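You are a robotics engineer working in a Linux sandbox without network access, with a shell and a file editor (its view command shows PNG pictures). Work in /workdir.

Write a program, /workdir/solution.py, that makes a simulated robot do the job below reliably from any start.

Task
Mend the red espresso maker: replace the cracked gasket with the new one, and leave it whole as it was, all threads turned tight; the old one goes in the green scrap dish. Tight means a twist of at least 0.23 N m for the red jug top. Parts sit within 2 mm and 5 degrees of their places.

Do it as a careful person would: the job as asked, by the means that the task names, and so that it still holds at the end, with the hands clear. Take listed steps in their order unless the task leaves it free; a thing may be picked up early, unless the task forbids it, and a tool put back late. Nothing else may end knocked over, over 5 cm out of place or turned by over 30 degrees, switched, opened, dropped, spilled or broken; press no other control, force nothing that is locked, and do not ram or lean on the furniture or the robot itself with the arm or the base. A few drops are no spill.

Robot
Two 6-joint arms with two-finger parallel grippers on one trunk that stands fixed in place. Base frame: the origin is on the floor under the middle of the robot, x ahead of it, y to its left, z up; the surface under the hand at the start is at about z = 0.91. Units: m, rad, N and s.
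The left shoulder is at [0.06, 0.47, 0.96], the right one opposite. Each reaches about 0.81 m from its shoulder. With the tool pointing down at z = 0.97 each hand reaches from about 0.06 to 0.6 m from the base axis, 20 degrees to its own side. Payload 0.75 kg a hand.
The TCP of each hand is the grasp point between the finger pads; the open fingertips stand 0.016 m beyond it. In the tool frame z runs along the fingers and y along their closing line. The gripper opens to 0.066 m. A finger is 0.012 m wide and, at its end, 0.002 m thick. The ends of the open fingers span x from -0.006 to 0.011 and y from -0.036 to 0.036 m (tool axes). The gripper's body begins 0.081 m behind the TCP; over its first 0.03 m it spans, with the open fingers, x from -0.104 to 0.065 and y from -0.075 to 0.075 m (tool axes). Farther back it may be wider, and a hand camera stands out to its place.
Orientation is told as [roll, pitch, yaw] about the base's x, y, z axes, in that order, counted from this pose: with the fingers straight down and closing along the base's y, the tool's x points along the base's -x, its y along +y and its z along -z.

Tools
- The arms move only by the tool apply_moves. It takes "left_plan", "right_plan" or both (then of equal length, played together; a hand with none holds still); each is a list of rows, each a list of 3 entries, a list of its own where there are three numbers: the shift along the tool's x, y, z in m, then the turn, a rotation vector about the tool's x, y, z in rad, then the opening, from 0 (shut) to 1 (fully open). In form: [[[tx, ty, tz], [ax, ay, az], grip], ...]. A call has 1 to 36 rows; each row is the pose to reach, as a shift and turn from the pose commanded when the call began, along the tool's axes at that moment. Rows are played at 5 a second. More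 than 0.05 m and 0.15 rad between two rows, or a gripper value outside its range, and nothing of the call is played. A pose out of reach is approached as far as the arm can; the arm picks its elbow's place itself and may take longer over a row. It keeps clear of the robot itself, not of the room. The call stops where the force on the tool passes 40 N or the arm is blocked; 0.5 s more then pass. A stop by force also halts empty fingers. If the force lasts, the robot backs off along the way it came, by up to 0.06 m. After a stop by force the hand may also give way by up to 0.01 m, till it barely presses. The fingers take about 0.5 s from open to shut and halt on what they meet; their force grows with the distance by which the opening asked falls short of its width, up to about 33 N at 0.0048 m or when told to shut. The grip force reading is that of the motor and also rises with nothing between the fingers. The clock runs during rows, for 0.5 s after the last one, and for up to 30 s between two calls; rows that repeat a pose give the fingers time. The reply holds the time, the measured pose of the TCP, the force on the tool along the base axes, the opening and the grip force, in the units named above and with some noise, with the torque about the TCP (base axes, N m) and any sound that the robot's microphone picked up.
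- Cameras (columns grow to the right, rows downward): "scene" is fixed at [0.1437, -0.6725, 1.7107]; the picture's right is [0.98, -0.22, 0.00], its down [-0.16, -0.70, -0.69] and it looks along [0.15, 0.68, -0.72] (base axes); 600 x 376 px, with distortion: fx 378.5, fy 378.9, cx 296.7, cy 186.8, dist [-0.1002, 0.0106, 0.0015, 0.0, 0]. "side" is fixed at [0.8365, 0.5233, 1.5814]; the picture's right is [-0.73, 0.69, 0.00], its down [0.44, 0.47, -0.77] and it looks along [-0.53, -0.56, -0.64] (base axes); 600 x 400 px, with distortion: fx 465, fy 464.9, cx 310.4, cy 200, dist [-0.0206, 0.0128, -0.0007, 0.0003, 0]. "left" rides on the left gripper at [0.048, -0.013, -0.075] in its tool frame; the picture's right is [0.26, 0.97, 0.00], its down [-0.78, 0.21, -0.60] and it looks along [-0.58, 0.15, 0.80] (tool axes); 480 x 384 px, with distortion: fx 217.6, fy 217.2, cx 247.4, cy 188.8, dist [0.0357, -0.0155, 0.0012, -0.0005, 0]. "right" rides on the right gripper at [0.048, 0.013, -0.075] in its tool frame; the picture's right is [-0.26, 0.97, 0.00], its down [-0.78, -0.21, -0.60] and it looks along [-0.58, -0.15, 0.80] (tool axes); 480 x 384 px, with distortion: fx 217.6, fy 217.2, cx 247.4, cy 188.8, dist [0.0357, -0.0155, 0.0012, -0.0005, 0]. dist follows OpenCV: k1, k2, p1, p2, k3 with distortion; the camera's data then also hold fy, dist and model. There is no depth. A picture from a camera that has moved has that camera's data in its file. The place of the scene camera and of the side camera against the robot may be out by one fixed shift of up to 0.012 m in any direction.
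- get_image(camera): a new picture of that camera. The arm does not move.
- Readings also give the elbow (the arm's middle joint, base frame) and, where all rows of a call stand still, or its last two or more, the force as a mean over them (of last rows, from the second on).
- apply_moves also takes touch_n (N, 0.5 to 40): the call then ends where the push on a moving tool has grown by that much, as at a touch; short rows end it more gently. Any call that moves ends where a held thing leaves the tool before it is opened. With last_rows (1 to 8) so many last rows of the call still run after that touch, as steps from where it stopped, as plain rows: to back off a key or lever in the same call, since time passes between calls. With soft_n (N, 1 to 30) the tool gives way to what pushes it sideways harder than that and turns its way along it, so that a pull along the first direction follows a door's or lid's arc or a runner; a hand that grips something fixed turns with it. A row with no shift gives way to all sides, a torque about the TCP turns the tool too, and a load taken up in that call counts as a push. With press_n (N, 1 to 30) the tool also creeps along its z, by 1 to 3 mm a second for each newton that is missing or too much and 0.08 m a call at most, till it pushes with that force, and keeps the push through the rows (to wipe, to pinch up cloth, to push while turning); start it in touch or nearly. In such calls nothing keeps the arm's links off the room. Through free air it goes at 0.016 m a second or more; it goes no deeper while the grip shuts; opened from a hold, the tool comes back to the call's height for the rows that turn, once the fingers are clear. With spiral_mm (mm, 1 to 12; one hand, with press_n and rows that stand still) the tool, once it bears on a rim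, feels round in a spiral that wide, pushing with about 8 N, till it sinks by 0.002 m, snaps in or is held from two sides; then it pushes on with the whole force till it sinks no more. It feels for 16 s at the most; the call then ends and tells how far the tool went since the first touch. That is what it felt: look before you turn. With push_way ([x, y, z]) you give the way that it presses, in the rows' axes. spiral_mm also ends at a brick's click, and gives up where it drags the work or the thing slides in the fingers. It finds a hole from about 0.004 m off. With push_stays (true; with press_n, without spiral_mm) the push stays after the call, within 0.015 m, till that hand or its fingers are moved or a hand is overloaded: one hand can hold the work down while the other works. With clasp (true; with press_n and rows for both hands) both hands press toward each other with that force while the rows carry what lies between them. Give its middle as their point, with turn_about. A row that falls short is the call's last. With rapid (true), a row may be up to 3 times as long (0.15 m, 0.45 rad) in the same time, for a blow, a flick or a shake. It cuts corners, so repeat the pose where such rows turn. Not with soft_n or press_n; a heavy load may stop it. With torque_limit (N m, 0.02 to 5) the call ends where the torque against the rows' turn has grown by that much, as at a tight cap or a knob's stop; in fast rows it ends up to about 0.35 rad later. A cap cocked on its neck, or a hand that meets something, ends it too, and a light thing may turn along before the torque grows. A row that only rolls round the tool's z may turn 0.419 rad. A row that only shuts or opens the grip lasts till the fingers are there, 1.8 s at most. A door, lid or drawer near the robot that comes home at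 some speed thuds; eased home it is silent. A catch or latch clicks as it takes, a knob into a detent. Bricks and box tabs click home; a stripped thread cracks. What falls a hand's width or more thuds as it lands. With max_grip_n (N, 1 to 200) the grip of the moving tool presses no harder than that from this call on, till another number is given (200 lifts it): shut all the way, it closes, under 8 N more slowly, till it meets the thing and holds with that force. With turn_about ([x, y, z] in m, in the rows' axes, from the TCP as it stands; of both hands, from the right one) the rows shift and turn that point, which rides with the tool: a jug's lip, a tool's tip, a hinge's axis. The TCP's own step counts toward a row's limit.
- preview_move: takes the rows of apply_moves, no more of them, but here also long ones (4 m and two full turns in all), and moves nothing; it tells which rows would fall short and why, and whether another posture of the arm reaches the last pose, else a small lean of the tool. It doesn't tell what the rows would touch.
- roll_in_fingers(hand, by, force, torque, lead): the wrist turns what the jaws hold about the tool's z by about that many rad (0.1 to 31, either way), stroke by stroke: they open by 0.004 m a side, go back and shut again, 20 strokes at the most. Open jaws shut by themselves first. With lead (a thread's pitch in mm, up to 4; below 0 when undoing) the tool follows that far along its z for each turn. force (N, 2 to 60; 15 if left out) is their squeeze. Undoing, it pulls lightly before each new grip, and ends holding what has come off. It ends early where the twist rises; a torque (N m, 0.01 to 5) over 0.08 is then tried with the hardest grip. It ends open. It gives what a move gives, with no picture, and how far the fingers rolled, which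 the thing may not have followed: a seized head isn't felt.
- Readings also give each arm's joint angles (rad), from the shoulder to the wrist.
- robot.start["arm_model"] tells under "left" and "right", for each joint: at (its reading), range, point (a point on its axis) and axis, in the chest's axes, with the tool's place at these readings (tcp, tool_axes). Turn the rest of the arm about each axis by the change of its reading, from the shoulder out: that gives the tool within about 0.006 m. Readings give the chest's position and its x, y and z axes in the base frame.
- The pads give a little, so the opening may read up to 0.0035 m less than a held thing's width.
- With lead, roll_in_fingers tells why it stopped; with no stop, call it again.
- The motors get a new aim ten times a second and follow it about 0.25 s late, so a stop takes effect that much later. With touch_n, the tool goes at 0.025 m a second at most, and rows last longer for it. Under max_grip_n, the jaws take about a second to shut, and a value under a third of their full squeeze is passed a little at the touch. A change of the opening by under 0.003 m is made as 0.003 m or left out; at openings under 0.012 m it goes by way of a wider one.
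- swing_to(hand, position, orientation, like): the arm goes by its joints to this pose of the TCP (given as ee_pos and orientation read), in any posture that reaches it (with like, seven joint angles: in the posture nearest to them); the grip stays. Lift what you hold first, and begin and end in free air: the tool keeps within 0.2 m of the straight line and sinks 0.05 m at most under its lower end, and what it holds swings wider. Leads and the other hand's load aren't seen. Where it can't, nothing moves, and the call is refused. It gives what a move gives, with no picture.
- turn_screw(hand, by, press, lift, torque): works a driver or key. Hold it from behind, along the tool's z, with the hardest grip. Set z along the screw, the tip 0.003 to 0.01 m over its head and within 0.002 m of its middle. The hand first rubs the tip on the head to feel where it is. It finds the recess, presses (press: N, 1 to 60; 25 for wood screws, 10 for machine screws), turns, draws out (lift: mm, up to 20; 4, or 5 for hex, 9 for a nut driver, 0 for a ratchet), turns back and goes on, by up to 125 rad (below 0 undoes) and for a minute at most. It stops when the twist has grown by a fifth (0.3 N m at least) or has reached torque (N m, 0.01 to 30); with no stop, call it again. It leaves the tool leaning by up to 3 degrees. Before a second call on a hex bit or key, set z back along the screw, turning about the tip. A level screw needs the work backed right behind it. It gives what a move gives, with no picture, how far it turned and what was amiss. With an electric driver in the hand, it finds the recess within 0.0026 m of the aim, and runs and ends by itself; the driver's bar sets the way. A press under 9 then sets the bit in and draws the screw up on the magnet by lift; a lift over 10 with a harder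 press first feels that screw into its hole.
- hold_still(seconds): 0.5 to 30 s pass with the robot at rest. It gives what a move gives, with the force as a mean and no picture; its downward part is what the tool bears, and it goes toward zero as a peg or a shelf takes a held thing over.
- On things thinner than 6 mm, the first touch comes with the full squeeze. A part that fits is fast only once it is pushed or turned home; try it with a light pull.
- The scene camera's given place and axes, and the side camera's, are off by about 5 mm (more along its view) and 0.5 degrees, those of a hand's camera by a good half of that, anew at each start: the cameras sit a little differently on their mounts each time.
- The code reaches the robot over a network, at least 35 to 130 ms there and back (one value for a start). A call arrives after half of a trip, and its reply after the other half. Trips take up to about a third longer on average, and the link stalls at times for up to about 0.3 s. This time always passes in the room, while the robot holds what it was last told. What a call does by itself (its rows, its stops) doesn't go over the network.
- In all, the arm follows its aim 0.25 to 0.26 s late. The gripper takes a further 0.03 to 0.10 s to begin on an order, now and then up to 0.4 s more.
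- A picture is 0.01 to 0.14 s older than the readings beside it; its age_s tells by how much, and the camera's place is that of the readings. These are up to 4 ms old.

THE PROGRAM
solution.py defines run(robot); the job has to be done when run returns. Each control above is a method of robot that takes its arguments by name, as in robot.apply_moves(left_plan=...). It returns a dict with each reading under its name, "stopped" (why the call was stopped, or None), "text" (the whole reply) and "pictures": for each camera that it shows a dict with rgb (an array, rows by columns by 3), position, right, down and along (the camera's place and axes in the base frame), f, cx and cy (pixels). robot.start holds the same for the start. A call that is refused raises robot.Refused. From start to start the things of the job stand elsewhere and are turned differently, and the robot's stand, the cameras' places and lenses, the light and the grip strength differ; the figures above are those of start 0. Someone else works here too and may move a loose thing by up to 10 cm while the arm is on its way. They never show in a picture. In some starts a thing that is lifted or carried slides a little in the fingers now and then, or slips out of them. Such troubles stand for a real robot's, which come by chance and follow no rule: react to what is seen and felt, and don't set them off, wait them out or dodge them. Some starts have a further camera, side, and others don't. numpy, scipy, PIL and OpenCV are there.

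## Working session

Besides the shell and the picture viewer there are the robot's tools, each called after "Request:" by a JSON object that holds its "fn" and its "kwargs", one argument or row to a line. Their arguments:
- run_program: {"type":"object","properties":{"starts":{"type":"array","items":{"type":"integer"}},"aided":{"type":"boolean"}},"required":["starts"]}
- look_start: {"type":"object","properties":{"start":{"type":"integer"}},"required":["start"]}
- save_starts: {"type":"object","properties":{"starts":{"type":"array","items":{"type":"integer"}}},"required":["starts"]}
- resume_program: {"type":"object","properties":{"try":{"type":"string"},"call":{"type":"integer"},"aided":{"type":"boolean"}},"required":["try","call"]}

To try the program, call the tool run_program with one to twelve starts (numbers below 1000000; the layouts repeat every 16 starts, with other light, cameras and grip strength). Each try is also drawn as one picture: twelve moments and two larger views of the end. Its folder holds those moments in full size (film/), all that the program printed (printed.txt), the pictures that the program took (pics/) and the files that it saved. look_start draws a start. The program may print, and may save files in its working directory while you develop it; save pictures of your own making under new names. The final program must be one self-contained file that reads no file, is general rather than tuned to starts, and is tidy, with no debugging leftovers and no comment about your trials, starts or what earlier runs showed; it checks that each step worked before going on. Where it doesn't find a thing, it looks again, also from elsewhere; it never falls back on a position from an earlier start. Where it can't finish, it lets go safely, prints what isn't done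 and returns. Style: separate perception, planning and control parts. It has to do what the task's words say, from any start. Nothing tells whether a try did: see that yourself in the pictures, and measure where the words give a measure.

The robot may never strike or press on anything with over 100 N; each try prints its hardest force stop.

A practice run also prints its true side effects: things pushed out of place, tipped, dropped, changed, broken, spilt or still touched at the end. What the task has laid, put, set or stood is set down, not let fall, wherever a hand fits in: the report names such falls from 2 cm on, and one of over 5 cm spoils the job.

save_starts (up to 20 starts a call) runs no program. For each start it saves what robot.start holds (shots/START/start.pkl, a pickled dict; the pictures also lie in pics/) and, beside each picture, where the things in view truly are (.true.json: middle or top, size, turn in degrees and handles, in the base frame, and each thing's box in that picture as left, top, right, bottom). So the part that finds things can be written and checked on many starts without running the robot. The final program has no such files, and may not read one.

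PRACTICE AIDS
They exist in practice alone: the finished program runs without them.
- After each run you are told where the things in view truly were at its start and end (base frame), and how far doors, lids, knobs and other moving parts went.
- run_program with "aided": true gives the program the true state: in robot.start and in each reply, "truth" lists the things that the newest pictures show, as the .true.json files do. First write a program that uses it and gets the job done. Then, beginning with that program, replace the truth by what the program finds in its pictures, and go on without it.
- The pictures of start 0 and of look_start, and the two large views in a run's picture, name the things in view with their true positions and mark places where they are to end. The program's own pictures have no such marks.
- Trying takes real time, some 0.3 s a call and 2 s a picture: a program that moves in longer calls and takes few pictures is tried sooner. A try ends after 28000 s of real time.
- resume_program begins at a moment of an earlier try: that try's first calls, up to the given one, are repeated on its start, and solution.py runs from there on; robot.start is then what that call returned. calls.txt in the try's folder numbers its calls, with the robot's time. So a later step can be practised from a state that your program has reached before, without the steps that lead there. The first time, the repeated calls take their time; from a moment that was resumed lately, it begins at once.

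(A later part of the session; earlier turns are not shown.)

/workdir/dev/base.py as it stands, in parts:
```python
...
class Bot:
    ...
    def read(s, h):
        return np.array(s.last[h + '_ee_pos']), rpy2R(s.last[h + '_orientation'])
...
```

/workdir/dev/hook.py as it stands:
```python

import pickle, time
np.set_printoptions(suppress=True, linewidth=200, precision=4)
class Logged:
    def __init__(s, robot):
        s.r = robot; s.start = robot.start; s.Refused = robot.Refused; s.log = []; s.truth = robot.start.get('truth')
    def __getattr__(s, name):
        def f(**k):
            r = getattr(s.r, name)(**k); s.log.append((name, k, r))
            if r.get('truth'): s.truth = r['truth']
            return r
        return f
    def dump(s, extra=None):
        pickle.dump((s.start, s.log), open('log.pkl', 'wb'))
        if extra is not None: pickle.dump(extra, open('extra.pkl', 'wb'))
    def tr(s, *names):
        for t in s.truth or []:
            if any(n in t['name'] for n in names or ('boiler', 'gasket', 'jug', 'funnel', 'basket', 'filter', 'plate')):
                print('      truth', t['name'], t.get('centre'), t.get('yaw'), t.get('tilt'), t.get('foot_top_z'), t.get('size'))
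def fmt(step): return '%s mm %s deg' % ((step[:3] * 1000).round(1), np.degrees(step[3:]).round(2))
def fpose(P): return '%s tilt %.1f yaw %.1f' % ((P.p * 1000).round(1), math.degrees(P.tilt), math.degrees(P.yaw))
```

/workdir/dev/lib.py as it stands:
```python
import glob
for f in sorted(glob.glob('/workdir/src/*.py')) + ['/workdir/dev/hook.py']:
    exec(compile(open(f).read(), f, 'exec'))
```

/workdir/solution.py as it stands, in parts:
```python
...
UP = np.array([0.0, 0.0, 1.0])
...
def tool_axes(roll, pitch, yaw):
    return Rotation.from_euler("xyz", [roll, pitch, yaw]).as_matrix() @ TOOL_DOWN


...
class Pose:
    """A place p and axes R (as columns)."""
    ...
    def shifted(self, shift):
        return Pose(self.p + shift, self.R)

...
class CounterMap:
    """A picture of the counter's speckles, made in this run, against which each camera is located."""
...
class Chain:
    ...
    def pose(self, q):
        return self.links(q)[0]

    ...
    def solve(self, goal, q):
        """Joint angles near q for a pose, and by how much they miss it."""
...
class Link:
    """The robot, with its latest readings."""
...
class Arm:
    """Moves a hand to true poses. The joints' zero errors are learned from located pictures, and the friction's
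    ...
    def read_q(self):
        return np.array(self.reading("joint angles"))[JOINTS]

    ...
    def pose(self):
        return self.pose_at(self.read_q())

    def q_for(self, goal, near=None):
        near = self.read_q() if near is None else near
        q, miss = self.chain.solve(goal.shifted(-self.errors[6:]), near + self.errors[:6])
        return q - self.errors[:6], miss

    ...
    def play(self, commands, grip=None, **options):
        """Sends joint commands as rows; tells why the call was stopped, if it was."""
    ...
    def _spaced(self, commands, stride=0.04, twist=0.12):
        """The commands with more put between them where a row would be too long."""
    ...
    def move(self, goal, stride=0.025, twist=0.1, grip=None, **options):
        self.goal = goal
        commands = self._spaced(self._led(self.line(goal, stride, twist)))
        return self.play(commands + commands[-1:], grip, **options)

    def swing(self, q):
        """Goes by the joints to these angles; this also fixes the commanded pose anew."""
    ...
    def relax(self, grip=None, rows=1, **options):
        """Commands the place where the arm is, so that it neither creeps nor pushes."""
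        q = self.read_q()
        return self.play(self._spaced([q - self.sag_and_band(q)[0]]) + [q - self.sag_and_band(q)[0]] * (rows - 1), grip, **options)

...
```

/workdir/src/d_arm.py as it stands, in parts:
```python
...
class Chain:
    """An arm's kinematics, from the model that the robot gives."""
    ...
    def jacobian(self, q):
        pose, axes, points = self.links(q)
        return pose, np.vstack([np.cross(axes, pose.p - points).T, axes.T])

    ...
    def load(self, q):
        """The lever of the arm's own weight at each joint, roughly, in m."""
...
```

```bash
cd /workdir; tail -n +16 runs/004_start0/printed.txt | cut -c1-260; tail -22 dev/e3.py; python3 - <<'EOF'
import pickle
s,log=pickle.load(open('/workdir/runs/004_start0/log.pkl','rb'))
for n,k,r in log:
    if 'press_n' in k: print(n,{a:b for a,b in k.items() if 'plan' not in a}); print(r['text'])
EOF
```

```text
above left n 10 t 15.1 q [ 0.79  0.5   0.7   0.1   1.96 -0.01] dq [-2.  8.  2. -1.  8.  7.] sag [array([26.,  6.]), array([29., 11.])] [ 0.4  0.1 -0.5] mm [0.53 0.12 0.15] deg F [-8.6, 9.4, -7.0] T [-0.06, -0.12, 0.02] o 0.066 0.0 None
  located True 674 surprise [ 0.4  0.1 -0.3] mm [ 0.05 -0.    0.13] deg
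      truth two-cup boiler [0.379, 0.115, 0.939] -136.0 0 [0.91, 0.968] [0.077, 0.077, 0.058]
      truth new gasket [0.442, -0.023, 0.932] -96.0 0 [0.93, 0.933] [0.057, 0.057, 0.004]
      truth red jug top [0.387, 0.123, 1.013] -136.0 0 [0.959, 1.066] [0.117, 0.074, 0.107]
jug [381.  123.1 910. ] tilt 0.0 yaw 44.0 0.9993058670229025 0.9238095238095239
jug [381.  123.1 910. ] tilt 0.0 yaw 44.0 0.9999999984036783 0.9333333333333333
at left n 12 t 17.6 q [ 0.79  0.43  0.92  0.11  1.8  -0.01] dq [-0. 40.  2. -3.  2.  2.] sag [array([26.,  7.]), array([28., 12.])] [-1.1  1.5  4.9] mm [-0.44 -0.47 -0.11] deg F [9.0, -8.4, 5.0] T [0.18, 0.08, 0.01] o 0.033 0.0 None
False
settled left n 18 t 22.6 q [ 0.79  0.43  0.91  0.11  1.8  -0.01] dq [-0. 45.  4. -1. -1.  8.] sag [array([26.,  7.]), array([28., 12.])] [-0.6 -0.2  6.9] mm [-0.93 -0.62 -0.05] deg F [8.2, -8.4, 5.0] T [0.15, 0.05, 0.02] o 0.033 0.0 None
  located True 419 surprise [-0.1  0.3  0.6] mm [-0.03 -0.03 -0.02] deg
      truth two-cup boiler [0.379, 0.115, 0.939] -136.0 0 [0.91, 0.968] [0.077, 0.077, 0.058]
      truth new gasket [0.442, -0.023, 0.932] -96.0 0 [0.93, 0.933] [0.057, 0.057, 0.004]
      truth red jug top [0.387, 0.123, 1.013] -136.0 0 [0.959, 1.066] [0.117, 0.074, 0.107]
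seen left n 19 t 22.6 q [ 0.79  0.43  0.91  0.11  1.8  -0.01] dq [-0. 45.  4. -1. -1.  8.] sag [array([26.,  7.]), array([28., 12.])] [-0.7  0.1  7.5] mm [-0.95 -0.65 -0.07] deg F [8.2, -8.4, 5.0] T [0.15, 0.05, 0.02] o 0.033 0.0 None
True
settled left n 21 t 24.7 q [ 0.79  0.44  0.91  0.11  1.8  -0.01] dq [ -0.  27.  29.  -2. -10.  -4.] sag [array([26.,  7.]), array([28., 12.])] [-0.3 -0.6 -0.1] mm [-0.2   0.13 -0.02] deg F [-1.8, 1.6, -3.2] T [0.11, 0.07, -0.04] o 0.033 0.1 None
  located True 429 surprise [-0.2 -0.2 -1. ] mm [0.1  0.06 0.05] deg
      truth two-cup boiler [0.379, 0.115, 0.939] -136.0 0 [0.91, 0.968] [0.077, 0.077, 0.058]
      truth new gasket [0.442, -0.023, 0.932] -96.0 0 [0.93, 0.933] [0.057, 0.057, 0.004]
      truth red jug top [0.387, 0.123, 1.013] -136.0 0 [0.959, 1.066] [0.117, 0.074, 0.107]
seen left n 22 t 24.7 q [ 0.79  0.44  0.91  0.11  1.8  -0.01] dq [ -0.  27.  29.  -2. -10.  -4.] sag [array([26.,  7.]), array([28., 12.])] [-0.5 -0.8 -1.1] mm [-0.09  0.2   0.03] deg F [-1.8, 1.6, -3.2] T [0.11, 0.07, -0.04] o 0.033 0.1 None
relaxed left n 23 t 26.1 q [ 0.79  0.44  0.91  0.11  1.8  -0.01] dq [ 0. 26.  9.  0. -5.  0.] sag [array([26.,  7.]), array([28., 12.])] [ 0.  -1.3 -1.6] mm [-0.22  0.08  0.03] deg F [5.3, -6.9, 3.4] T [0.11, 0.1, -0.02] o 0.033 0.1 None
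shut left n 24 t 27.2 q [ 0.79  0.44  0.92  0.11  1.8  -0.01] dq [ 0. 26.  9.  0.  0.  0.] sag [array([26.,  7.]), array([28., 12.])] [-0.2 -1.1 -2.2] mm [-0.13  0.16  0.03] deg F [6.9, -5.4, 6.0] T [0.03, 0.14, -0.01] o 0.0151 33.1 None
  located True 352 surprise [0.1 0.  0. ] mm [-0.03 -0.05  0.01] deg
      truth two-cup boiler [0.379, 0.115, 0.939] -136.0 0 [0.91, 0.968] [0.077, 0.077, 0.058]
      truth new gasket [0.442, -0.023, 0.932] -96.0 0 [0.93, 0.933] [0.057, 0.057, 0.004]
      truth red jug top [0.387, 0.122, 1.013] -136.0 0 [0.959, 1.067] [0.117, 0.074, 0.107]
seen left n 25 t 27.2 q [ 0.79  0.44  0.92  0.11  1.8  -0.01] dq [ 0. 26.  9.  0.  0.  0.] sag [array([26.,  7.]), array([28., 12.])] [-0.  -1.1 -2.2] mm [-0.16  0.1   0.04] deg F [6.9, -5.4, 6.0] T [0.03, 0.14, -0.01] o 0.0151 33.1 None
turn left n 26 t 29.5 q [0.79 0.44 0.92 0.11 1.8  0.24] dq [ 1. 26. 10.  0.  0. -4.] sag [array([26.,  7.]), array([28., 12.])]  F [1.8, -1.4, -0.8] T [0.07, 0.09, -0.04] o 0.0151 32.7 None
  located True 368 surprise [-0.1  0.3  0.3] mm [-0.02  0.03  0.06] deg
      truth two-cup boiler [0.377, 0.114, 0.939] -122.0 0 [0.91, 0.968] [0.077, 0.077, 0.058]
      truth new gasket [0.442, -0.023, 0.932] -96.0 0 [0.93, 0.933] [0.057, 0.057, 0.004]
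      truth red jug top [0.384, 0.124, 1.013] -122.0 0 [0.959, 1.067] [0.117, 0.074, 0.107]
turn left n 28 t 31.5 q [0.79 0.44 0.92 0.11 1.79 0.48] dq [ 0. 26. 10.  0. -4. -8.] sag [array([26.,  7.]), array([28., 12.])]  F [5.2, -4.6, 2.6] T [0.07, 0.07, -0.05] o 0.0151 33.2 None
  located True 342 surprise [-0.1  0.5 -0.1] mm [ 0.07 -0.   -0.03] deg
      truth two-cup boiler [0.378, 0.114, 0.939] -107.0 0 [0.91, 0.968] [0.077, 0.077, 0.058]
      truth new gasket [0.442, -0.023, 0.932] -96.0 0 [0.93, 0.933] [0.057, 0.057, 0.004]
      truth red jug top [0.382, 0.125, 1.013] -107.0 0 [0.959, 1.066] [0.117, 0.074, 0.107]
clock: 34.9
left_ee_pos: [0.376, 0.1189, 1.0695]
left_orientation: [-0.129, -0.018, -0.319]
left_force: [7.5, -4.9, 31.5]
left_mean force: [6.88, -5.9, 22.84]
left_torque: [0.64, 0.2, 0.03]
left_opening: 0.015
left_grasp_force: 33.3
left_joint angles: [0.792, 0.358, 0.0, 1.056, 0.108, 1.653, 0.485]
left_elbow: [0.173, 0.3549, 1.2201]
right_ee_pos: [0.2969, -0.3094, 1.1487]
right_orientation: [-0.025, -0.023, 0.56]
right_force: [2.8, 1.6, 0.7]
right_mean force: [2.34, 1.68, 0.91]
right_torque: [-0.04, 0.04, 0.03]
right_opening: 0.066
right_grasp_force: 0.0
right_joint angles: [0.614, -0.218, 0.0, 1.51, -0.026, 1.829, 0.045]
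right_elbow: [0.055, -0.474, 1.2662]
left joints allow a turn about the tool's z of: [3.491, -2.443]
chest position: [-0.0003, -0.0002, 0.96]
chest axes: [[1.0, 0.0, 0.0003], [0.0, 1.0, 0.0001], [-0.0003, -0.0001, 1.0]]
press left n 30 t 34.9 q [0.79 0.36 1.06 0.11 1.65 0.48] dq [   1.  -58.  150.   -5. -143.   -6.] sag [array([25.,  7.]), array([28., 12.])]  F [7.5, -4.9, 31.5] T [0.64, 0.2, 0.03] o 0.015 33.3 None
  located True 327 surprise [-0.1 -0.6  0.5] mm [-0.13 -0.01 -0.07] deg
      truth two-cup boiler [0.378, 0.114, 0.939] -107.0 0 [0.91, 0.968] [0.077, 0.077, 0.058]
      truth new gasket [0.442, -0.023, 0.932] -96.0 0 [0.93, 0.933] [0.057, 0.057, 0.004]
      truth red jug top [0.382, 0.125, 1.013] -108.0 0 [0.959, 1.067] [0.117, 0.074, 0.107]
turn pressed left n 32 t 37.5 q [0.79 0.35 1.06 0.1  1.64 0.86] dq [   1.  -63.  157.  -15. -152.  366.] sag [array([25.,  7.]), array([27., 12.])]  F [1.9, 3.0, 25.9] T [0.38, -0.21, -0.34] o 0.0151 33.2 None
  located True 369 surprise [ 0.   0.5 -0.1] mm [0.03 0.01 0.12] deg
      truth two-cup boiler [0.379, 0.115, 0.939] -104.0 0 [0.91, 0.968] [0.077, 0.077, 0.058]
      truth new gasket [0.442, -0.023, 0.932] -96.0 0 [0.93, 0.933] [0.057, 0.057, 0.004]
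      truth red jug top [0.381, 0.127, 1.013] -104.0 0 [0.959, 1.067] [0.117, 0.074, 0.107]
turn pressed left n 34 t 40.1 q [0.79 0.35 1.07 0.09 1.64 1.25] dq [  -2.  -69.  164.  -19. -152.  760.] sag [array([25.,  7.]), array([27., 12.])]  F [7.1, 1.0, 37.2] T [0.79, 0.19, -0.32] o 0.0151 32.8 None
  located True 523 surprise [-0.1  0.1 -0.6] mm [0.03 0.02 0.04] deg
      truth two-cup boiler [0.378, 0.117, 0.939] -99.0 0 [0.91, 0.968] [0.077, 0.077, 0.058]
      truth new gasket [0.442, -0.023, 0.932] -96.0 0 [0.93, 0.933] [0.057, 0.057, 0.004]
      truth red jug top [0.38, 0.128, 1.013] -99.0 0 [0.959, 1.067] [0.117, 0.074, 0.107]
turn pressed left n 36 t 43.0 q [0.79 0.34 1.08 0.1  1.64 1.66] dq [   0.  -76.  174.  -10. -155. 1167.] sag [array([25.,  7.]), array([27., 12.])]  F [-1.5, 6.3, 25.8] T [0.32, -0.1, -0.23] o 0.015 33.2 None
  located True 392 surprise [-0.4  0.3  0.1] mm [0.01 0.05 0.04] deg
      truth two-cup boiler [0.374, 0.114, 0.939] -90.0 0 [0.91, 0.968] [0.077, 0.077, 0.058]
      truth new gasket [0.442, -0.023, 0.932] -96.0 0 [0.93, 0.933] [0.057, 0.057, 0.004]
      truth red jug top [0.374, 0.125, 1.013] -90.0 0 [0.959, 1.067] [0.117, 0.074, 0.107]
        before = arm.pose; v = arm.look(); seen.append(v); print('  located', v.located, v.matches, 'surprise', fmt(before.step_to(arm.pose))); robot.tr(); return v
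    R.swing(R.q_for(Pose([0.3, -0.3, 1.15], tool_axes(0, 0, 0.6)))[0])
    az = bearing(jug.p - L.chain.shoulder)
    Rt = tool_axes(0, 0, az)
    goal = Pose(jug.p + UP * (KNOB_HEIGHT + 0.04), Rt)
    L.move(goal); rep(L, 'above', goal); v = look(L)
    j2, size, share = fit_edges([v], jug, [.01, .01, 0, 0, 0, 0], jug_edges, (15, 8, 4, 3), True); print('jug', fpose(j2), size, share)
    jug, size, share = fit_edges([v], jug, [.01, .01, 0, 0, 0, 0], jug_edges, (15, 8, 4, 3)); print('jug', fpose(jug), size, share)
    goal = Pose(jug.p + UP * (KNOB_HEIGHT + 0.008), Rt)
    L.move(goal, 0.01, grip=0.5); rep(L, 'at', goal)
    for k in range(2):
        print(L.settle(goal)); rep(L, 'settled', goal); v = look(L); rep(L, 'seen', goal)
    L.relax(); rep(L, 'relaxed', goal)
    L.relax(0.0, 3); rep(L, 'shut', goal); v = look(L); rep(L, 'seen', goal)
    sgn = np.sign(L.chain.links(L.read_q())[1][5][2])
    for k in range(2):
        q = L.command + [0, 0, 0, 0, 0, sgn * 0.25]
        L.play(L._spaced([q], twist=0.05)); rep(L, 'turn'); v = look(L)
    r = link.call('apply_moves', left_plan=[[[0, 0, 0], [0, 0, 0], 0]] * 12, press_n=25); print(r['text']); rep(L, 'press'); v = look(L)
    for k in range(3):
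        r = link.call('apply_moves', left_plan=[[[0, 0, 0], [0, 0, -0.05 * i], 0] for i in range(1, 9)], press_n=25); rep(L, 'turn pressed'); v = look(L)
    link.view('side')
apply_moves {'press_n': 25}
clock: 34.9
left_ee_pos: [0.376, 0.1189, 1.0695]
left_orientation: [-0.129, -0.018, -0.319]
left_force: [7.5, -4.9, 31.5]
left_mean force: [6.88, -5.9, 22.84]
left_torque: [0.64, 0.2, 0.03]
left_opening: 0.015
left_grasp_force: 33.3
left_joint angles: [0.792, 0.358, 0.0, 1.056, 0.108, 1.653, 0.485]
left_elbow: [0.173, 0.3549, 1.2201]
right_ee_pos: [0.2969, -0.3094, 1.1487]
right_orientation: [-0.025, -0.023, 0.56]
right_force: [2.8, 1.6, 0.7]
right_mean force: [2.34, 1.68, 0.91]
right_torque: [-0.04, 0.04, 0.03]
right_opening: 0.066
right_grasp_force: 0.0
right_joint angles: [0.614, -0.218, 0.0, 1.51, -0.026, 1.829, 0.045]
right_elbow: [0.055, -0.474, 1.2662]
left joints allow a turn about the tool's z of: [3.491, -2.443]
chest position: [-0.0003, -0.0002, 0.96]
chest axes: [[1.0, 0.0, 0.0003], [0.0, 1.0, 0.0001], [-0.0003, -0.0001, 1.0]]
apply_moves {'press_n': 25}
clock: 37.5
left_ee_pos: [0.3775, 0.1202, 1.0695]
left_orientation: [-0.126, 0.018, 0.052]
left_force: [1.9, 3.0, 25.9]
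left_torque: [0.38, -0.21, -0.34]
left_opening: 0.0151
left_grasp_force: 33.2
left_joint angles: [0.792, 0.353, 0.0, 1.063, 0.098, 1.644, 0.857]
left_elbow: [0.1721, 0.3568, 1.221]
right_ee_pos: [0.2967, -0.3096, 1.1486]
right_orientation: [-0.025, -0.023, 0.56]
right_force: [2.1, 1.3, 0.8]
right_torque: [-0.04, 0.03, 0.01]
right_opening: 0.066
right_grasp_force: 0.1
right_joint angles: [0.614, -0.218, 0.0, 1.51, -0.026, 1.829, 0.045]
right_elbow: [0.0539, -0.4741, 1.266]
left joints allow a turn about the tool's z of: [3.84, -2.094]
chest position: [-0.0002, -0.0002, 0.96]
chest axes: [[1.0, 0.0, 0.0002], [0.0, 1.0, 0.0001], [-0.0002, -0.0001, 1.0]]
apply_moves {'press_n': 25}
clock: 40.1
left_ee_pos: [0.3779, 0.1228, 1.0695]
left_orientation: [-0.105, 0.063, 0.449]
left_force: [7.1, 1.0, 37.2]
left_torque: [0.79, 0.19, -0.32]
left_opening: 0.0151
left_grasp_force: 32.8
left_joint angles: [0.789, 0.347, 0.0, 1.07, 0.094, 1.644, 1.251]
left_elbow: [0.171, 0.3579, 1.222]
right_ee_pos: [0.2966, -0.3097, 1.1488]
right_orientation: [-0.025, -0.025, 0.56]
right_force: [2.4, 0.4, 0.7]
right_torque: [-0.07, 0.01, -0.05]
right_opening: 0.066
right_grasp_force: 0.0
right_joint angles: [0.614, -0.218, 0.0, 1.51, -0.026, 1.829, 0.045]
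right_elbow: [0.0539, -0.4741, 1.266]
left joints allow a turn about the tool's z of: [4.189, -1.745]
chest position: [-0.0003, 0.0, 0.96]
chest axes: [[1.0, 0.0, 0.0004], [0.0, 1.0, -0.0001], [-0.0004, 0.0001, 1.0]]
apply_moves {'press_n': 25}
clock: 43.0
left_ee_pos: [0.3748, 0.1221, 1.0694]
left_orientation: [-0.072, 0.108, 0.852]
left_force: [-1.5, 6.3, 25.8]
left_torque: [0.32, -0.1, -0.23]
left_opening: 0.015
left_grasp_force: 33.2
left_joint angles: [0.791, 0.34, 0.0, 1.08, 0.103, 1.641, 1.658]
left_elbow: [0.17, 0.3589, 1.2231]
right_ee_pos: [0.2965, -0.3098, 1.149]
right_orientation: [-0.025, -0.025, 0.56]
right_force: [1.4, 1.0, 1.3]
right_torque: [-0.03, 0.0, 0.01]
right_opening: 0.066
right_grasp_force: 0.0
right_joint angles: [0.614, -0.22, 0.0, 1.51, -0.026, 1.829, 0.045]
right_elbow: [0.0539, -0.4741, 1.266]
left joints allow a turn about the tool's z of: [4.712, -1.222]
chest position: [-0.0003, -0.0001, 0.96]
chest axes: [[1.0, 0.0, 0.0004], [0.0, 1.0, 0.0], [-0.0004, 0.0, 1.0]]
```

```bash
cd /workdir; cat > dev/e5.py <<'EOF'

def explore(robot, seen):
    link = Link(robot); cm = CounterMap()
    L = Arm(link, 'left', cm)
    data = []
    def still(tag):
        L.play([L.command] * 5)
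        r = link.readings
        q = L.read_q()
        data.append((tag, q, L.command.copy(), r.get('left_mean force'), r['left_force'], r['left_torque']))
        print(tag, q.round(3), ((q - L.command) * 1000).round(), r.get('left_mean force'), r['left_force'], r['left_torque'], r['left_ee_pos'], r['stopped'])
    goal = Pose([0.35, 0.27, 1.0], tool_axes(0, 0, -0.6))
    L.swing(L.q_for(goal)[0]); L.relax(0.0, 3); still('air')
    L.move(goal.shifted(-UP * 0.062), 0.01); still('near')
    base = L.chain.pose(L.command)
    for k in range(1, 13):
        L.play([L.chain.solve(base.shifted(-UP * 0.006 * k), L.command)[0]]); still('down %d' % k)
        if link.readings['left_mean force'][2] > 26: break
    c0 = L.command.copy()
    for j, d in ((0, 0.03), (1, 0.02), (2, 0.02), (3, 0.05), (4, 0.04), (5, 0.02)):
        for s in (0.5, 1, 0.5, 0, -0.5, -1, -0.5, 0):
            c = c0.copy(); c[j] += s * d
            L.play([c]); still('joint %d %+.3f' % (j, s * d))
    pickle.dump(data, open('data.pkl', 'wb'))
    L.play(L._spaced([L.chain.solve(base.shifted(UP * 0.05), L.command)[0]])); still('up')
EOF
cat src/*.py dev/hook.py dev/common.py dev/e5.py > solution.py
```

```text
(no output)
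```

Request:
{"fn": "run_program", "kwargs": {
  "starts": [0],
  "aided": true
}}

```text
start 0: the program ran to its end; ended at 137 s after 111 calls; force stops 2, the hardest at 44 N; side effects: none; picture: runs/006_start0/film.png
truly, at the start (base frame, m): two-cup boiler middle [0.379, 0.115, 0.939], turned -136.0 degrees; new gasket middle [0.442, -0.023, 0.932], turned -96.0 degrees; red jug top middle [0.387, 0.123, 1.013], turned -136.0 degrees; scrap top [0.485, 0.299, 0.914], turned 148.0 degrees; green scrap dish middle [0.485, 0.299, 0.919], turned 148.0 degrees; spares box middle [0.442, -0.023, 0.92], turned -96.0 degrees; kitchen scale tare button middle [0.664, 0.185, 0.929], slid to -0.0 (shut 0.0, open 0.002)
truly, at the end (base frame, m): two-cup boiler middle [0.379, 0.115, 0.939], turned -136.0 degrees; new gasket middle [0.442, -0.023, 0.932], turned -96.0 degrees; red jug top middle [0.387, 0.123, 1.013], turned -136.0 degrees; scrap top [0.485, 0.299, 0.914], turned 148.0 degrees; green scrap dish middle [0.485, 0.299, 0.919], turned 148.0 degrees; pantry cupboard drawer middle [0.54, 0.285, 0.781], slid to 0.0 (shut 0.0, open 0.475); spares box middle [0.442, -0.023, 0.92], turned -96.0 degrees; kitchen scale tare button middle [0.664, 0.185, 0.929], slid to -0.0 (shut 0.0, open 0.002); kitchen scale middle [0.75, 0.24, 0.919], turned -90.0 degrees; saucer middle [0.7, 0.05, 0.918], turned -90.0 degrees
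truly, parts that move: kitchen scale tare button slides from 0 (shut) to 2 (open) mm: -0 at the start, -0 to -0 on the way, -0 at the end; pantry cupboard drawer slides from 0 (shut) to 475 (open) mm: 0 at the start, 0 to 0 on the way, 0 at the end
3518, 0.2704, 0.9263] None
joint 4 +0.000 [ 0.602  0.063  1.955 -0.007  1.101  0.003] [  1. -29. -12. -10.  19.   1.] [-3.6, 4.64, 26.92] [-4.2, 4.8, 26.1] [0.48, 0.38, -0.07] [0.3519, 0.2703, 0.9262] None
joint 4 -0.020 [ 0.602  0.059  1.958 -0.007  1.094  0.003] [  1. -33.  -9. -10.  32.   1.] [-10.16, 9.25, 31.2] [-9.0, 9.6, 31.1] [0.5, 0.62, 0.0] [0.3521, 0.2703, 0.9262] None
joint 4 -0.040 [ 0.6    0.058  1.962 -0.003  1.091  0.003] [0. 0. 0. 0. 0. 0.] [-0.03, -0.21, 2.74] [0.5, -0.5, 2.1] [0.11, 0.05, -0.03] [0.352, 0.2705, 0.9265] None
joint 4 -0.020 [ 0.602  0.056  1.963 -0.003  1.084  0.002] [  1. -36.  -4.  -6.  22.   0.] [-9.22, 7.74, 26.47] [-10.0, 7.2, 26.9] [0.42, 0.53, 0.0] [0.3525, 0.2699, 0.9264] None
joint 4 +0.000 [ 0.6    0.058  1.962 -0.003  1.086  0.   ] [ -1. -34.  -5.  -6.   4.  -2.] [-7.81, 5.77, 19.45] [-7.3, 5.7, 20.3] [0.19, 0.04, -0.04] [0.3524, 0.2701, 0.9265] None
joint 5 +0.010 [ 0.6    0.058  1.962 -0.002  1.087  0.   ] [ -1. -34.  -5.  -5.   5. -12.] [-7.99, 6.41, 17.0] [-8.5, 7.0, 17.2] [0.12, 0.01, -0.08] [0.3524, 0.27, 0.9266] None
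joint 5 +0.020 [ 0.6    0.058  1.962 -0.002  1.089  0.009] [ -1. -34.  -5.  -5.   7. -13.] [-7.8, 6.76, 17.02] [-8.6, 6.9, 17.4] [0.14, 0.01, -0.1] [0.3524, 0.2701, 0.9266] None
joint 5 +0.010 [ 0.6    0.059  1.96  -0.002  1.089  0.007] [ -1. -33.  -7.  -5.   7.  -5.] [-8.02, 6.45, 16.66] [-8.3, 6.4, 17.1] [0.15, 0.01, -0.07] [0.3524, 0.2701, 0.9266] None
joint 5 +0.000 [ 0.6    0.059  1.96  -0.002  1.089  0.003] [ -1. -33.  -7.  -5.   7.   1.] [-5.39, 4.84, 21.9] [-4.5, 5.1, 22.8] [0.29, 0.37, 0.01] [0.3524, 0.27, 0.9265] None
joint 5 -0.010 [ 0.6    0.059  1.96  -0.002  1.089 -0.003] [ -1. -33.  -7.  -5.   7.   5.] [-6.48, 5.35, 19.4] [-8.0, 5.0, 20.0] [0.17, 0.04, -0.02] [0.3524, 0.27, 0.9265] None
joint 5 -0.020 [ 0.6    0.059  1.96  -0.002  1.089 -0.012] [ -1. -33.  -7.  -5.   7.   6.] [-5.13, 4.51, 22.37] [-5.2, 4.1, 23.4] [0.33, 0.34, -0.01] [0.3524, 0.2699, 0.9265] None
joint 5 -0.010 [ 0.6    0.059  1.96  -0.002  1.091 -0.014] [ -1. -33.  -7.  -5.   9.  -6.] [-7.87, 6.4, 17.2] [-8.4, 6.3, 18.1] [0.17, 0.03, -0.05] [0.3524, 0.2698, 0.9266] None
joint 5 +0.000 [ 0.6    0.059  1.96  -0.002  1.089 -0.014] [ -1. -33.  -7.  -5.   7. -16.] [-4.27, 3.8, 20.27] [-5.4, 3.5, 20.1] [0.26, 0.29, -0.11] [0.3524, 0.2699, 0.9265] None
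up [ 0.599  0.026  1.824  0.     1.314 -0.005] [ -2.  22.  11.  -3. -10.  -8.] [0.55, 0.02, -3.81] [0.4, 0.0, -4.0] [-0.08, -0.15, -0.06] [0.3499, 0.272, 0.9758] None
```

```bash
cd /workdir; cut -c1-220 runs/006_start0/printed.txt | head -60; cat > dev/k2.py <<'EOF'
exec(open('/workdir/dev/lib.py').read())
start, log = pickle.load(open('runs/006_start0/log.pkl','rb'))
data = pickle.load(open('runs/006_start0/data.pkl','rb'))
ch = Chain(start,'left')
for tag,q,c,mf,f,t in data[:24]:
    J=ch.jacobian(q)[1]
    print(tag, ((q-c)*1000).round(), (J.T@np.r_[mf,t]).round(2), (J[:3].T@np.r_[mf]).round(2), ch.load(q).round(2))
EOF
python3 dev/k2.py
```

```text
air [ 0.606 -0.005  1.778 -0.002  1.37   0.003] [ 0. 15.  9. -2.  0.  0.] [-3.07, 1.79, -2.68] [-1.9, 1.8, -2.7] [-0.08, -0.12, -0.02] [0.349, 0.2696, 1.0002] None
near [0.604 0.063 1.92  0.    1.166 0.002] [ 3.  6. -3. -3.  5. -0.] [-0.14, -0.26, 2.66] [-0.4, 0.1, 1.9] [0.07, 0.1, 0.03] [0.3496, 0.2704, 0.9359] None
down 1 [0.604 0.07  1.936 0.    1.143 0.002] [ 3.  5.  1. -3.  2. -0.] [0.86, -0.64, 2.74] [1.1, -0.9, 1.6] [0.08, 0.15, 0.01] [0.3493, 0.2704, 0.9294] None
down 2 [0.604 0.077 1.937 0.    1.131 0.002] [ 3.  3. -9. -3.  9. -0.] [-1.06, -0.57, 12.63] [-1.0, -0.2, 12.6] [0.24, 0.22, -0.04] [0.3505, 0.2699, 0.9263] None
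down 3 [ 0.604  0.072  1.944 -0.002  1.121  0.002] [  3. -11. -13.  -5.  19.   0.] [-3.96, 0.93, 24.44] [-4.6, 1.5, 24.1] [0.38, 0.31, -0.08] [0.3506, 0.2701, 0.9263] None
down 4 [ 0.604  0.066  1.951 -0.002  1.11   0.002] [  3. -26. -16.  -5.  28.   0.] [-6.96, 4.62, 36.7] [-7.4, 4.8, 37.1] [0.54, 0.53, -0.03] [0.3507, 0.2703, 0.9262] None
joint 0 +0.015 [ 0.606  0.065  1.953 -0.007  1.107  0.002] [-10. -27. -14. -10.  25.   0.] [-4.08, 7.05, 34.58] [-4.6, 7.6, 34.7] [0.53, 0.49, 0.0] [0.3504, 0.2703, 0.9262] None
joint 0 +0.030 [ 0.614  0.063  1.957 -0.021  1.105  0.003] [-17. -29. -10. -24.  23.   1.] [-2.5, 11.19, 36.58] [-2.5, 11.3, 36.5] [0.63, 0.53, -0.07] [0.3499, 0.2702, 0.926] None
joint 0 +0.015 [ 0.609  0.063  1.957 -0.012  1.105 -0.005] [ -7. -29. -10. -15.  23.  -7.] [-6.47, 8.33, 35.88] [-5.7, 8.2, 35.6] [0.64, 0.42, -0.14] [0.3502, 0.2702, 0.9261] None
joint 0 +0.000 [ 0.604  0.061  1.958 -0.003  1.1   -0.007] [  3. -31.  -9.  -6.  18.  -9.] [-4.54, 3.35, 33.69] [-4.5, 3.2, 34.2] [0.47, 0.49, -0.11] [0.3505, 0.2703, 0.9263] None
joint 0 -0.015 [ 0.597  0.061  1.958  0.009  1.1   -0.005] [ 11. -31.  -9.   6.  18.  -7.] [-8.49, 1.73, 33.01] [-8.5, 2.1, 34.0] [0.36, 0.34, -0.09] [0.3507, 0.2702, 0.9263] None
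joint 0 -0.030 [0.597 0.061 1.958 0.01  1.098 0.002] [ 26. -31.  -9.   7.  16.   0.] [-10.92, -1.78, 33.21] [-10.7, -1.4, 33.5] [0.4, 0.44, -0.09] [0.3509, 0.2703, 0.9263] None
joint 0 -0.015 [0.597 0.059 1.958 0.009 1.098 0.005] [ 11. -33.  -9.   6.  16.   3.] [-9.29, 1.66, 31.44] [-9.1, 2.2, 30.8] [0.27, 0.37, -0.03] [0.3508, 0.2703, 0.9263] None
joint 0 +0.000 [0.602 0.059 1.958 0.    1.1   0.007] [  1. -33.  -9.  -3.  18.   5.] [-8.46, 6.3, 23.72] [-8.6, 6.8, 24.7] [0.14, 0.1, -0.01] [0.3503, 0.2702, 0.9263] None
joint 1 +0.010 [ 0.602  0.059  1.958 -0.002  1.1    0.007] [  1. -43.  -9.  -5.  18.   5.] [-10.63, 6.69, 32.4] [-11.4, 6.7, 32.5] [0.35, 0.19, -0.01] [0.3505, 0.2703, 0.9262] None
joint 1 +0.020 [0.602 0.061 1.958 0.    1.1   0.003] [  1. -51.  -9.  -3.  18.   1.] [-11.07, 7.56, 36.54] [-10.8, 7.7, 38.2] [0.39, 0.21, -0.04] [0.3505, 0.2703, 0.9262] None
joint 1 +0.010 [0.602 0.061 1.958 0.    1.1   0.003] [  1. -41.  -9.  -3.  18.   1.] [-11.14, 6.98, 35.98] [-10.7, 7.5, 36.6] [0.38, 0.27, -0.04] [0.3505, 0.2702, 0.9262] None
joint 1 +0.000 [0.602 0.061 1.958 0.    1.101 0.003] [  1. -31.  -9.  -3.  19.   1.] [-10.03, 6.24, 27.19] [-10.0, 5.9, 26.8] [0.19, 0.13, -0.02] [0.3504, 0.2702, 0.9263] None
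joint 1 -0.010 [0.602 0.061 1.958 0.002 1.101 0.   ] [  1. -21.  -9.  -1.  19.  -2.] [-5.22, 2.71, 26.44] [-3.8, 3.1, 27.0] [0.4, 0.28, -0.01] [0.3504, 0.2702, 0.9263] None
joint 1 -0.020 [0.6   0.061 1.958 0.002 1.1   0.   ] [ -1. -11.  -9.  -1.  18.  -2.] [-5.09, 2.59, 22.82] [-4.6, 1.8, 22.9] [0.28, 0.24, -0.03] [0.3504, 0.2702, 0.9264] None
joint 1 -0.010 [0.6   0.058 1.962 0.002 1.096 0.   ] [ -1. -24.  -5.  -1.  14.  -2.] [-4.01, 2.44, 28.36] [-3.8, 3.4, 28.5] [0.41, 0.39, 0.03] [0.3504, 0.2703, 0.9263] None
joint 1 +0.000 [0.602 0.058 1.962 0.002 1.096 0.   ] [  1. -34.  -5.  -1.  14.  -2.] [-9.38, 6.08, 28.39] [-10.4, 5.2, 28.2] [0.25, 0.19, -0.03] [0.3504, 0.2702, 0.9263] None
joint 2 +0.010 [0.6   0.058 1.962 0.002 1.096 0.   ] [ -1. -34. -15.  -1.  14.  -2.] [-7.3, 4.11, 32.49] [-7.4, 3.6, 33.2] [0.37, 0.2, -0.03] [0.3505, 0.2703, 0.9263] None
joint 2 +0.020 [ 0.599  0.056  1.962  0.002  1.094 -0.003] [0. 0. 0. 2. 0. 0.] [0.38, -0.01, 0.37] [0.9, 0.1, 0.2] [0.08, 0.03, -0.02] [0.3511, 0.2713, 0.9272] None
joint 2 +0.010 [ 0.599  0.056  1.963  0.     1.091 -0.002] [ -2. -36. -14.  -3.   9.  -4.] [-2.93, 2.31, 18.6] [-2.6, 3.1, 19.1] [0.13, 0.06, -0.04] [0.3515, 0.2711, 0.9266] None
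joint 2 +0.000 [ 0.599  0.056  1.963  0.     1.091 -0.002] [ -2. -36.  -4.  -3.   9.  -4.] [-4.81, 3.46, 18.73] [-4.2, 3.8, 19.0] [0.21, 0.09, -0.03] [0.3515, 0.2711, 0.9266] None
joint 2 -0.010 [ 0.599  0.059  1.958  0.     1.098 -0.003] [ -2. -33.   1.  -3.  16.  -5.] [-10.62, 8.35, 14.65] [-9.8, 8.2, 15.3] [0.14, 0.07, -0.02] [0.3516, 0.2708, 0.9266] None
joint 2 -0.020 [0.599 0.063 1.955 0.    1.101 0.002] [ -2. -29.   8.  -3.  19.   0.] [-14.49, 11.54, 14.59] [-13.9, 11.5, 14.7] [0.18, 0.16, -0.02] [0.3519, 0.2706, 0.9265] None
joint 2 -0.010 [ 0.6    0.063  1.955 -0.002  1.101  0.002] [ -1. -29.  -2.  -5.  19.   0.] [-8.31, 7.61, 16.86] [-8.1, 7.6, 17.2] [0.14, 0.19, -0.02] [0.352, 0.2706, 0.9264] None
joint 2 +0.000 [ 0.6    0.063  1.955 -0.002  1.1    0.002] [ -1. -29. -12.  -5.  18.   0.] [-2.96, 3.7, 24.66] [-2.5, 3.3, 24.9] [0.36, 0.41, -0.07] [0.352, 0.2707, 0.9263] None
joint 3 +0.025 [0.599 0.061 1.957 0.003 1.1   0.   ] [ -2. -31. -10. -25.  18.  -2.] [-0.94, 7.3, 24.45] [-1.1, 6.2, 23.7] [0.49, 0.28, -0.15] [0.3518, 0.2706, 0.9265] None
joint 3 +0.050 [ 0.59   0.061  1.957  0.017  1.1   -0.002] [-11. -31. -10. -36.  18.  -4.] [-1.2, 10.87, 22.92] [-1.8, 10.7, 22.5] [0.46, 0.18, -0.17] [0.352, 0.2706, 0.9268] None
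joint 3 +0.025 [ 0.59   0.061  1.957  0.017  1.098 -0.002] [-11. -31. -10. -11.  16.  -4.] [-3.5, 8.41, 22.47] [-3.6, 8.4, 23.2] [0.32, 0.23, -0.05] [0.3522, 0.2706, 0.9267] None
joint 3 +0.000 [0.599 0.061 1.957 0.    1.098 0.005] [ -2. -31. -10.  -3.  16.   3.] [-4.06, 4.18, 23.73] [-4.9, 3.6, 24.1] [0.31, 0.38, 0.0] [0.3521, 0.2708, 0.9264] None
joint 3 -0.025 [ 0.607  0.061  1.958 -0.016  1.096  0.005] [  6. -31.  -9.   6.  14.   3.] [-8.29, 2.83, 22.81] [-5.8, 1.1, 24.5] [0.21, 0.4, 0.02] [0.352, 0.2708, 0.9261] None
joint 3 -0.050 [ 0.611  0.061  1.958 -0.026  1.096  0.005] [ 10. -31.  -9.  21.  14.   3.] [-9.65, -0.03, 21.59] [-9.7, -0.4, 22.4] [0.14, 0.37, 0.04] [0.352, 0.2708, 0.9259] None
joint 3 -0.025 [ 0.611  0.061  1.958 -0.023  1.096  0.005] [ 10. -31.  -9.  -1.  14.   3.] [-7.07, 2.38, 23.98] [-7.0, 3.4, 23.2] [0.31, 0.3, -0.07] [0.3517, 0.2705, 0.926] None
joint 3 +0.000 [ 0.606  0.059  1.96  -0.01   1.094  0.003] [  5. -33.  -7. -13.  12.   1.] [-4.52, 4.89, 26.71] [-5.2, 4.3, 25.3] [0.45, 0.34, -0.11] [0.3518, 0.2704, 0.9262] None
joint 4 +0.020 [ 0.604  0.059  1.958 -0.009  1.096  0.003] [  3. -33.  -9. -12.  -6.   1.] [-0.13, 1.86, 17.54] [0.1, 1.4, 17.0] [0.17, -0.08, -0.1] [0.3517, 0.2705, 0.9263] None
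joint 4 +0.040 [ 0.604  0.065  1.953 -0.009  1.107  0.003] [  3. -27. -14. -12. -15.   1.] [4.61, -1.89, 12.4] [4.2, -1.9, 12.6] [0.05, -0.25, -0.13] [0.3516, 0.2705, 0.9264] None
joint 4 +0.020 [ 0.604  0.065  1.953 -0.007  1.105  0.003] [  3. -27. -14. -10.   3.   1.] [1.4, 0.53, 19.05] [0.9, 0.7, 20.0] [0.26, 0.1, -0.09] [0.3518, 0.2704, 0.9263] None
joint 4 +0.000 [ 0.602  0.063  1.955 -0.007  1.101  0.003] [  1. -29. -12. -10.  19.   1.] [-3.6, 4.64, 26.92] [-4.2, 4.8, 26.1] [0.48, 0.38, -0.07] [0.3519, 0.2703, 0.9262] None
joint 4 -0.020 [ 0.602  0.059  1.958 -0.007  1.094  0.003] [  1. -33.  -9. -10.  32.   1.] [-10.16, 9.25, 31.2] [-9.0, 9.6, 31.1] [0.5, 0.62, 0.0] [0.3521, 0.2703, 0.9262] None
joint 4 -0.040 [ 0.6    0.058  1.962 -0.003  1.091  0.003] [0. 0. 0. 0. 0. 0.] [-0.03, -0.21, 2.74] [0.5, -0.5, 2.1] [0.11, 0.05, -0.03] [0.352, 0.2705, 0.9265] None
joint 4 -0.020 [ 0.602  0.056  1.963 -0.003  1.084  0.002] [  1. -36.  -4.  -6.  22.   0.] [-9.22, 7.74, 26.47] [-10.0, 7.2, 26.9] [0.42, 0.53, 0.0] [0.3525, 0.2699, 0.9264] None
joint 4 +0.000 [ 0.6    0.058  1.962 -0.003  1.086  0.   ] [ -1. -34.  -5.  -6.   4.  -2.] [-7.81, 5.77, 19.45] [-7.3, 5.7, 20.3] [0.19, 0.04, -0.04] [0.3524, 0.2701, 0.9265] None
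joint 5 +0.010 [ 0.6    0.058  1.962 -0.002  1.087  0.   ] [ -1. -34.  -5.  -5.   5. -12.] [-7.99, 6.41, 17.0] [-8.5, 7.0, 17.2] [0.12, 0.01, -0.08] [0.3524, 0.27, 0.9266] None
joint 5 +0.020 [ 0.6    0.058  1.962 -0.002  1.089  0.009] [ -1. -34.  -5.  -5.   7. -13.] [-7.8, 6.76, 17.02] [-8.6, 6.9, 17.4] [0.14, 0.01, -0.1] [0.3524, 0.2701, 0.9266] None
joint 5 +0.010 [ 0.6    0.059  1.96  -0.002  1.089  0.007] [ -1. -33.  -7.  -5.   7.  -5.] [-8.02, 6.45, 16.66] [-8.3, 6.4, 17.1] [0.15, 0.01, -0.07] [0.3524, 0.2701, 0.9266] None
joint 5 +0.000 [ 0.6    0.059  1.96  -0.002  1.089  0.003] [ -1. -33.  -7.  -5.   7.   1.] [-5.39, 4.84, 21.9] [-4.5, 5.1, 22.8] [0.29, 0.37, 0.01] [0.3524, 0.27, 0.9265] None
joint 5 -0.010 [ 0.6    0.059  1.96  -0.002  1.089 -0.003] [ -1. -33.  -7.  -5.   7.   5.] [-6.48, 5.35, 19.4] [-8.0, 5.0, 20.0] [0.17, 0.04, -0.02] [0.3524, 0.27, 0.9265] None
joint 5 -0.020 [ 0.6    0.059  1.96  -0.002  1.089 -0.012] [ -1. -33.  -7.  -5.   7.   6.] [-5.13, 4.51, 22.37] [-5.2, 4.1, 23.4] [0.33, 0.34, -0.01] [0.3524, 0.2699, 0.9265] None
joint 5 -0.010 [ 0.6    0.059  1.96  -0.002  1.091 -0.014] [ -1. -33.  -7.  -5.   9.  -6.] [-7.87, 6.4, 17.2] [-8.4, 6.3, 18.1] [0.17, 0.03, -0.05] [0.3524, 0.2698, 0.9266] None
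joint 5 +0.000 [ 0.6    0.059  1.96  -0.002  1.089 -0.014] [ -1. -33.  -7.  -5.   7. -16.] [-4.27, 3.8, 20.27] [-5.4, 3.5, 20.1] [0.26, 0.29, -0.11] [0.3524, 0.2699, 0.9265] None
up [ 0.599  0.026  1.824  0.     1.314 -0.005] [ -2.  22.  11.  -3. -10.  -8.] [0.55, 0.02, -3.81] [0.4, 0.0, -4.0] [-0.08, -0.15, -0.06] [0.3499, 0.272, 0.9758] None
air [ 0. 15.  9. -2.  0.  0.] [ 0.12  0.66  1.56  0.05  0.56 -0.02] [0.1  0.8  1.71 0.06 0.71 0.  ] [ 0.    0.24  0.19  0.   -0.    0.  ]
near [ 3.  6. -3. -3.  5. -0.] [ 0.07 -0.81 -0.62  0.07  0.12  0.03] [ 0.1  -0.94 -0.74  0.05 -0.   -0.  ] [ 0.    0.25  0.18  0.   -0.    0.  ]
down 1 [ 3.  5.  1. -3.  2. -0.] [ 0.   -0.83 -0.92  0.03 -0.04  0.01] [ 0.01 -1.   -1.09  0.01 -0.21 -0.  ] [ 0.    0.25  0.18  0.   -0.    0.  ]
down 2 [ 3.  3. -9. -3.  9. -0.] [ 0.42 -4.12 -2.92  0.11  0.43 -0.04] [ 0.38 -4.44 -3.24  0.19  0.12 -0.  ] [ 0.    0.25  0.18  0.   -0.    0.  ]
down 3 [  3. -11. -13.  -5.  19.   0.] [ 0.6  -8.02 -4.92  0.1   1.2  -0.08] [ 0.52 -8.49 -5.4   0.26  0.73 -0.  ] [0.   0.25 0.18 0.   0.   0.  ]
down 4 [  3. -26. -16.  -5.  28.   0.] [  0.08 -11.92  -6.55  -0.13   2.3   -0.03] [  0.05 -12.67  -7.29   0.02   1.56   0.  ] [0.   0.25 0.18 0.   0.   0.  ]
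joint 0 +0.015 [-10. -27. -14. -10.  25.   0.] [ -1.23 -11.25  -6.34  -0.8    2.06  -0.01] [ -1.23 -11.95  -7.04  -0.66   1.35   0.  ] [0.   0.25 0.18 0.   0.   0.  ]
joint 0 +0.030 [-17. -29. -10. -24.  23.   1.] [ -2.67 -11.79  -6.41  -1.7    2.38  -0.09] [ -2.74 -12.58  -7.21  -1.48   1.58   0.  ] [0.   0.24 0.18 0.   0.   0.  ]
joint 0 +0.015 [ -7. -29. -10. -15.  23.  -7.] [ -0.98 -11.57  -5.78  -0.94   2.6   -0.15] [ -1.12 -12.28  -6.5   -0.62   1.89   0.  ] [0.   0.24 0.18 0.   0.   0.  ]
joint 0 +0.000 [  3. -31.  -9.  -6.  18.  -9.] [  0.04 -11.02  -6.73  -0.19   1.64  -0.11] [ -0.07 -11.69  -7.4   -0.05   0.97   0.  ] [0.   0.24 0.18 0.   0.   0.  ]
joint 0 -0.015 [ 11. -31.  -9.   6.  18.  -7.] [  1.28 -10.89  -5.96   0.5    1.93  -0.09] [  1.19 -11.37  -6.44   0.64   1.45  -0.  ] [ 0.    0.24  0.18 -0.    0.    0.  ]
joint 0 -0.030 [ 26. -31.  -9.   7.  16.   0.] [  2.79 -10.87  -5.91   1.28   2.03  -0.09] [  2.7  -11.46  -6.5    1.4    1.44  -0.  ] [ 0.    0.24  0.18 -0.    0.    0.  ]
joint 0 -0.015 [ 11. -33.  -9.   6.  16.   3.] [  1.4  -10.36  -5.38   0.7    2.01  -0.03] [  1.37 -10.82  -5.84   0.72   1.55  -0.  ] [ 0.    0.24  0.18 -0.    0.    0.  ]
joint 0 +0.000 [  1. -33.  -9.  -3.  18.   5.] [-0.13 -7.86 -2.91 -0.13  2.15 -0.01] [-0.14 -8.02 -3.07 -0.07  1.99  0.  ] [0.   0.24 0.18 0.   0.   0.  ]
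joint 1 +0.010 [  1. -43.  -9.  -5.  18.   5.] [  0.18 -10.66  -4.45  -0.09   2.7   -0.01] [  0.17 -11.01  -4.8    0.08   2.34   0.  ] [0.   0.24 0.18 0.   0.   0.  ]
joint 1 +0.020 [  1. -51.  -9.  -3.  18.   1.] [  0.05 -12.04  -5.23  -0.19   2.9   -0.04] [  0.01 -12.43  -5.63   0.01   2.51   0.  ] [0.   0.24 0.18 0.   0.   0.  ]
joint 1 +0.010 [  1. -41.  -9.  -3.  18.   1.] [  0.24 -11.81  -5.13  -0.06   2.89  -0.04] [  0.2  -12.25  -5.56   0.1    2.46   0.  ] [0.   0.24 0.18 0.   0.   0.  ]
joint 1 +0.000 [  1. -31.  -9.  -3.  19.   1.] [ 0.21 -8.97 -3.37  0.01  2.45 -0.02] [ 0.19 -9.19 -3.58  0.09  2.24  0.  ] [0.   0.24 0.18 0.   0.   0.  ]
joint 1 -0.010 [  1. -21.  -9.  -1.  19.  -2.] [ 0.27 -8.67 -4.88 -0.02  1.51 -0.01] [ 0.26 -9.12 -5.34  0.14  1.05  0.  ] [ 0.    0.24  0.18 -0.    0.    0.  ]
joint 1 -0.020 [ -1. -11.  -9.  -1.  18.  -2.] [ 0.29 -7.5  -4.05  0.04  1.38 -0.03] [ 0.26 -7.86 -4.41  0.14  1.03  0.  ] [ 0.    0.24  0.18 -0.    0.    0.  ]
joint 1 -0.010 [ -1. -24.  -5.  -1.  14.  -2.] [ 0.06 -9.28 -5.71 -0.04  1.34  0.03] [ 0.09 -9.83 -6.26  0.05  0.79  0.  ] [ 0.    0.24  0.18 -0.    0.    0.  ]
joint 1 +0.000 [  1. -34.  -5.  -1.  14.  -2.] [ 0.14 -9.32 -3.83 -0.04  2.38 -0.03] [ 0.11 -9.62 -4.13  0.06  2.08  0.  ] [ 0.    0.24  0.18 -0.    0.    0.  ]
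joint 2 +0.010 [ -1. -34. -15.  -1.  14.  -2.] [  0.29 -10.79  -5.82  -0.05   1.87  -0.03] [  0.26 -11.16  -6.2    0.14   1.5    0.  ] [ 0.    0.24  0.18 -0.    0.    0.  ]
joint 2 +0.020 [0. 0. 0. 2. 0. 0.] [-0.05 -0.07 -0.14 -0.09  0.   -0.02] [-0.07 -0.14 -0.21 -0.04 -0.07  0.  ] [ 0.    0.24  0.18 -0.    0.    0.  ]
```

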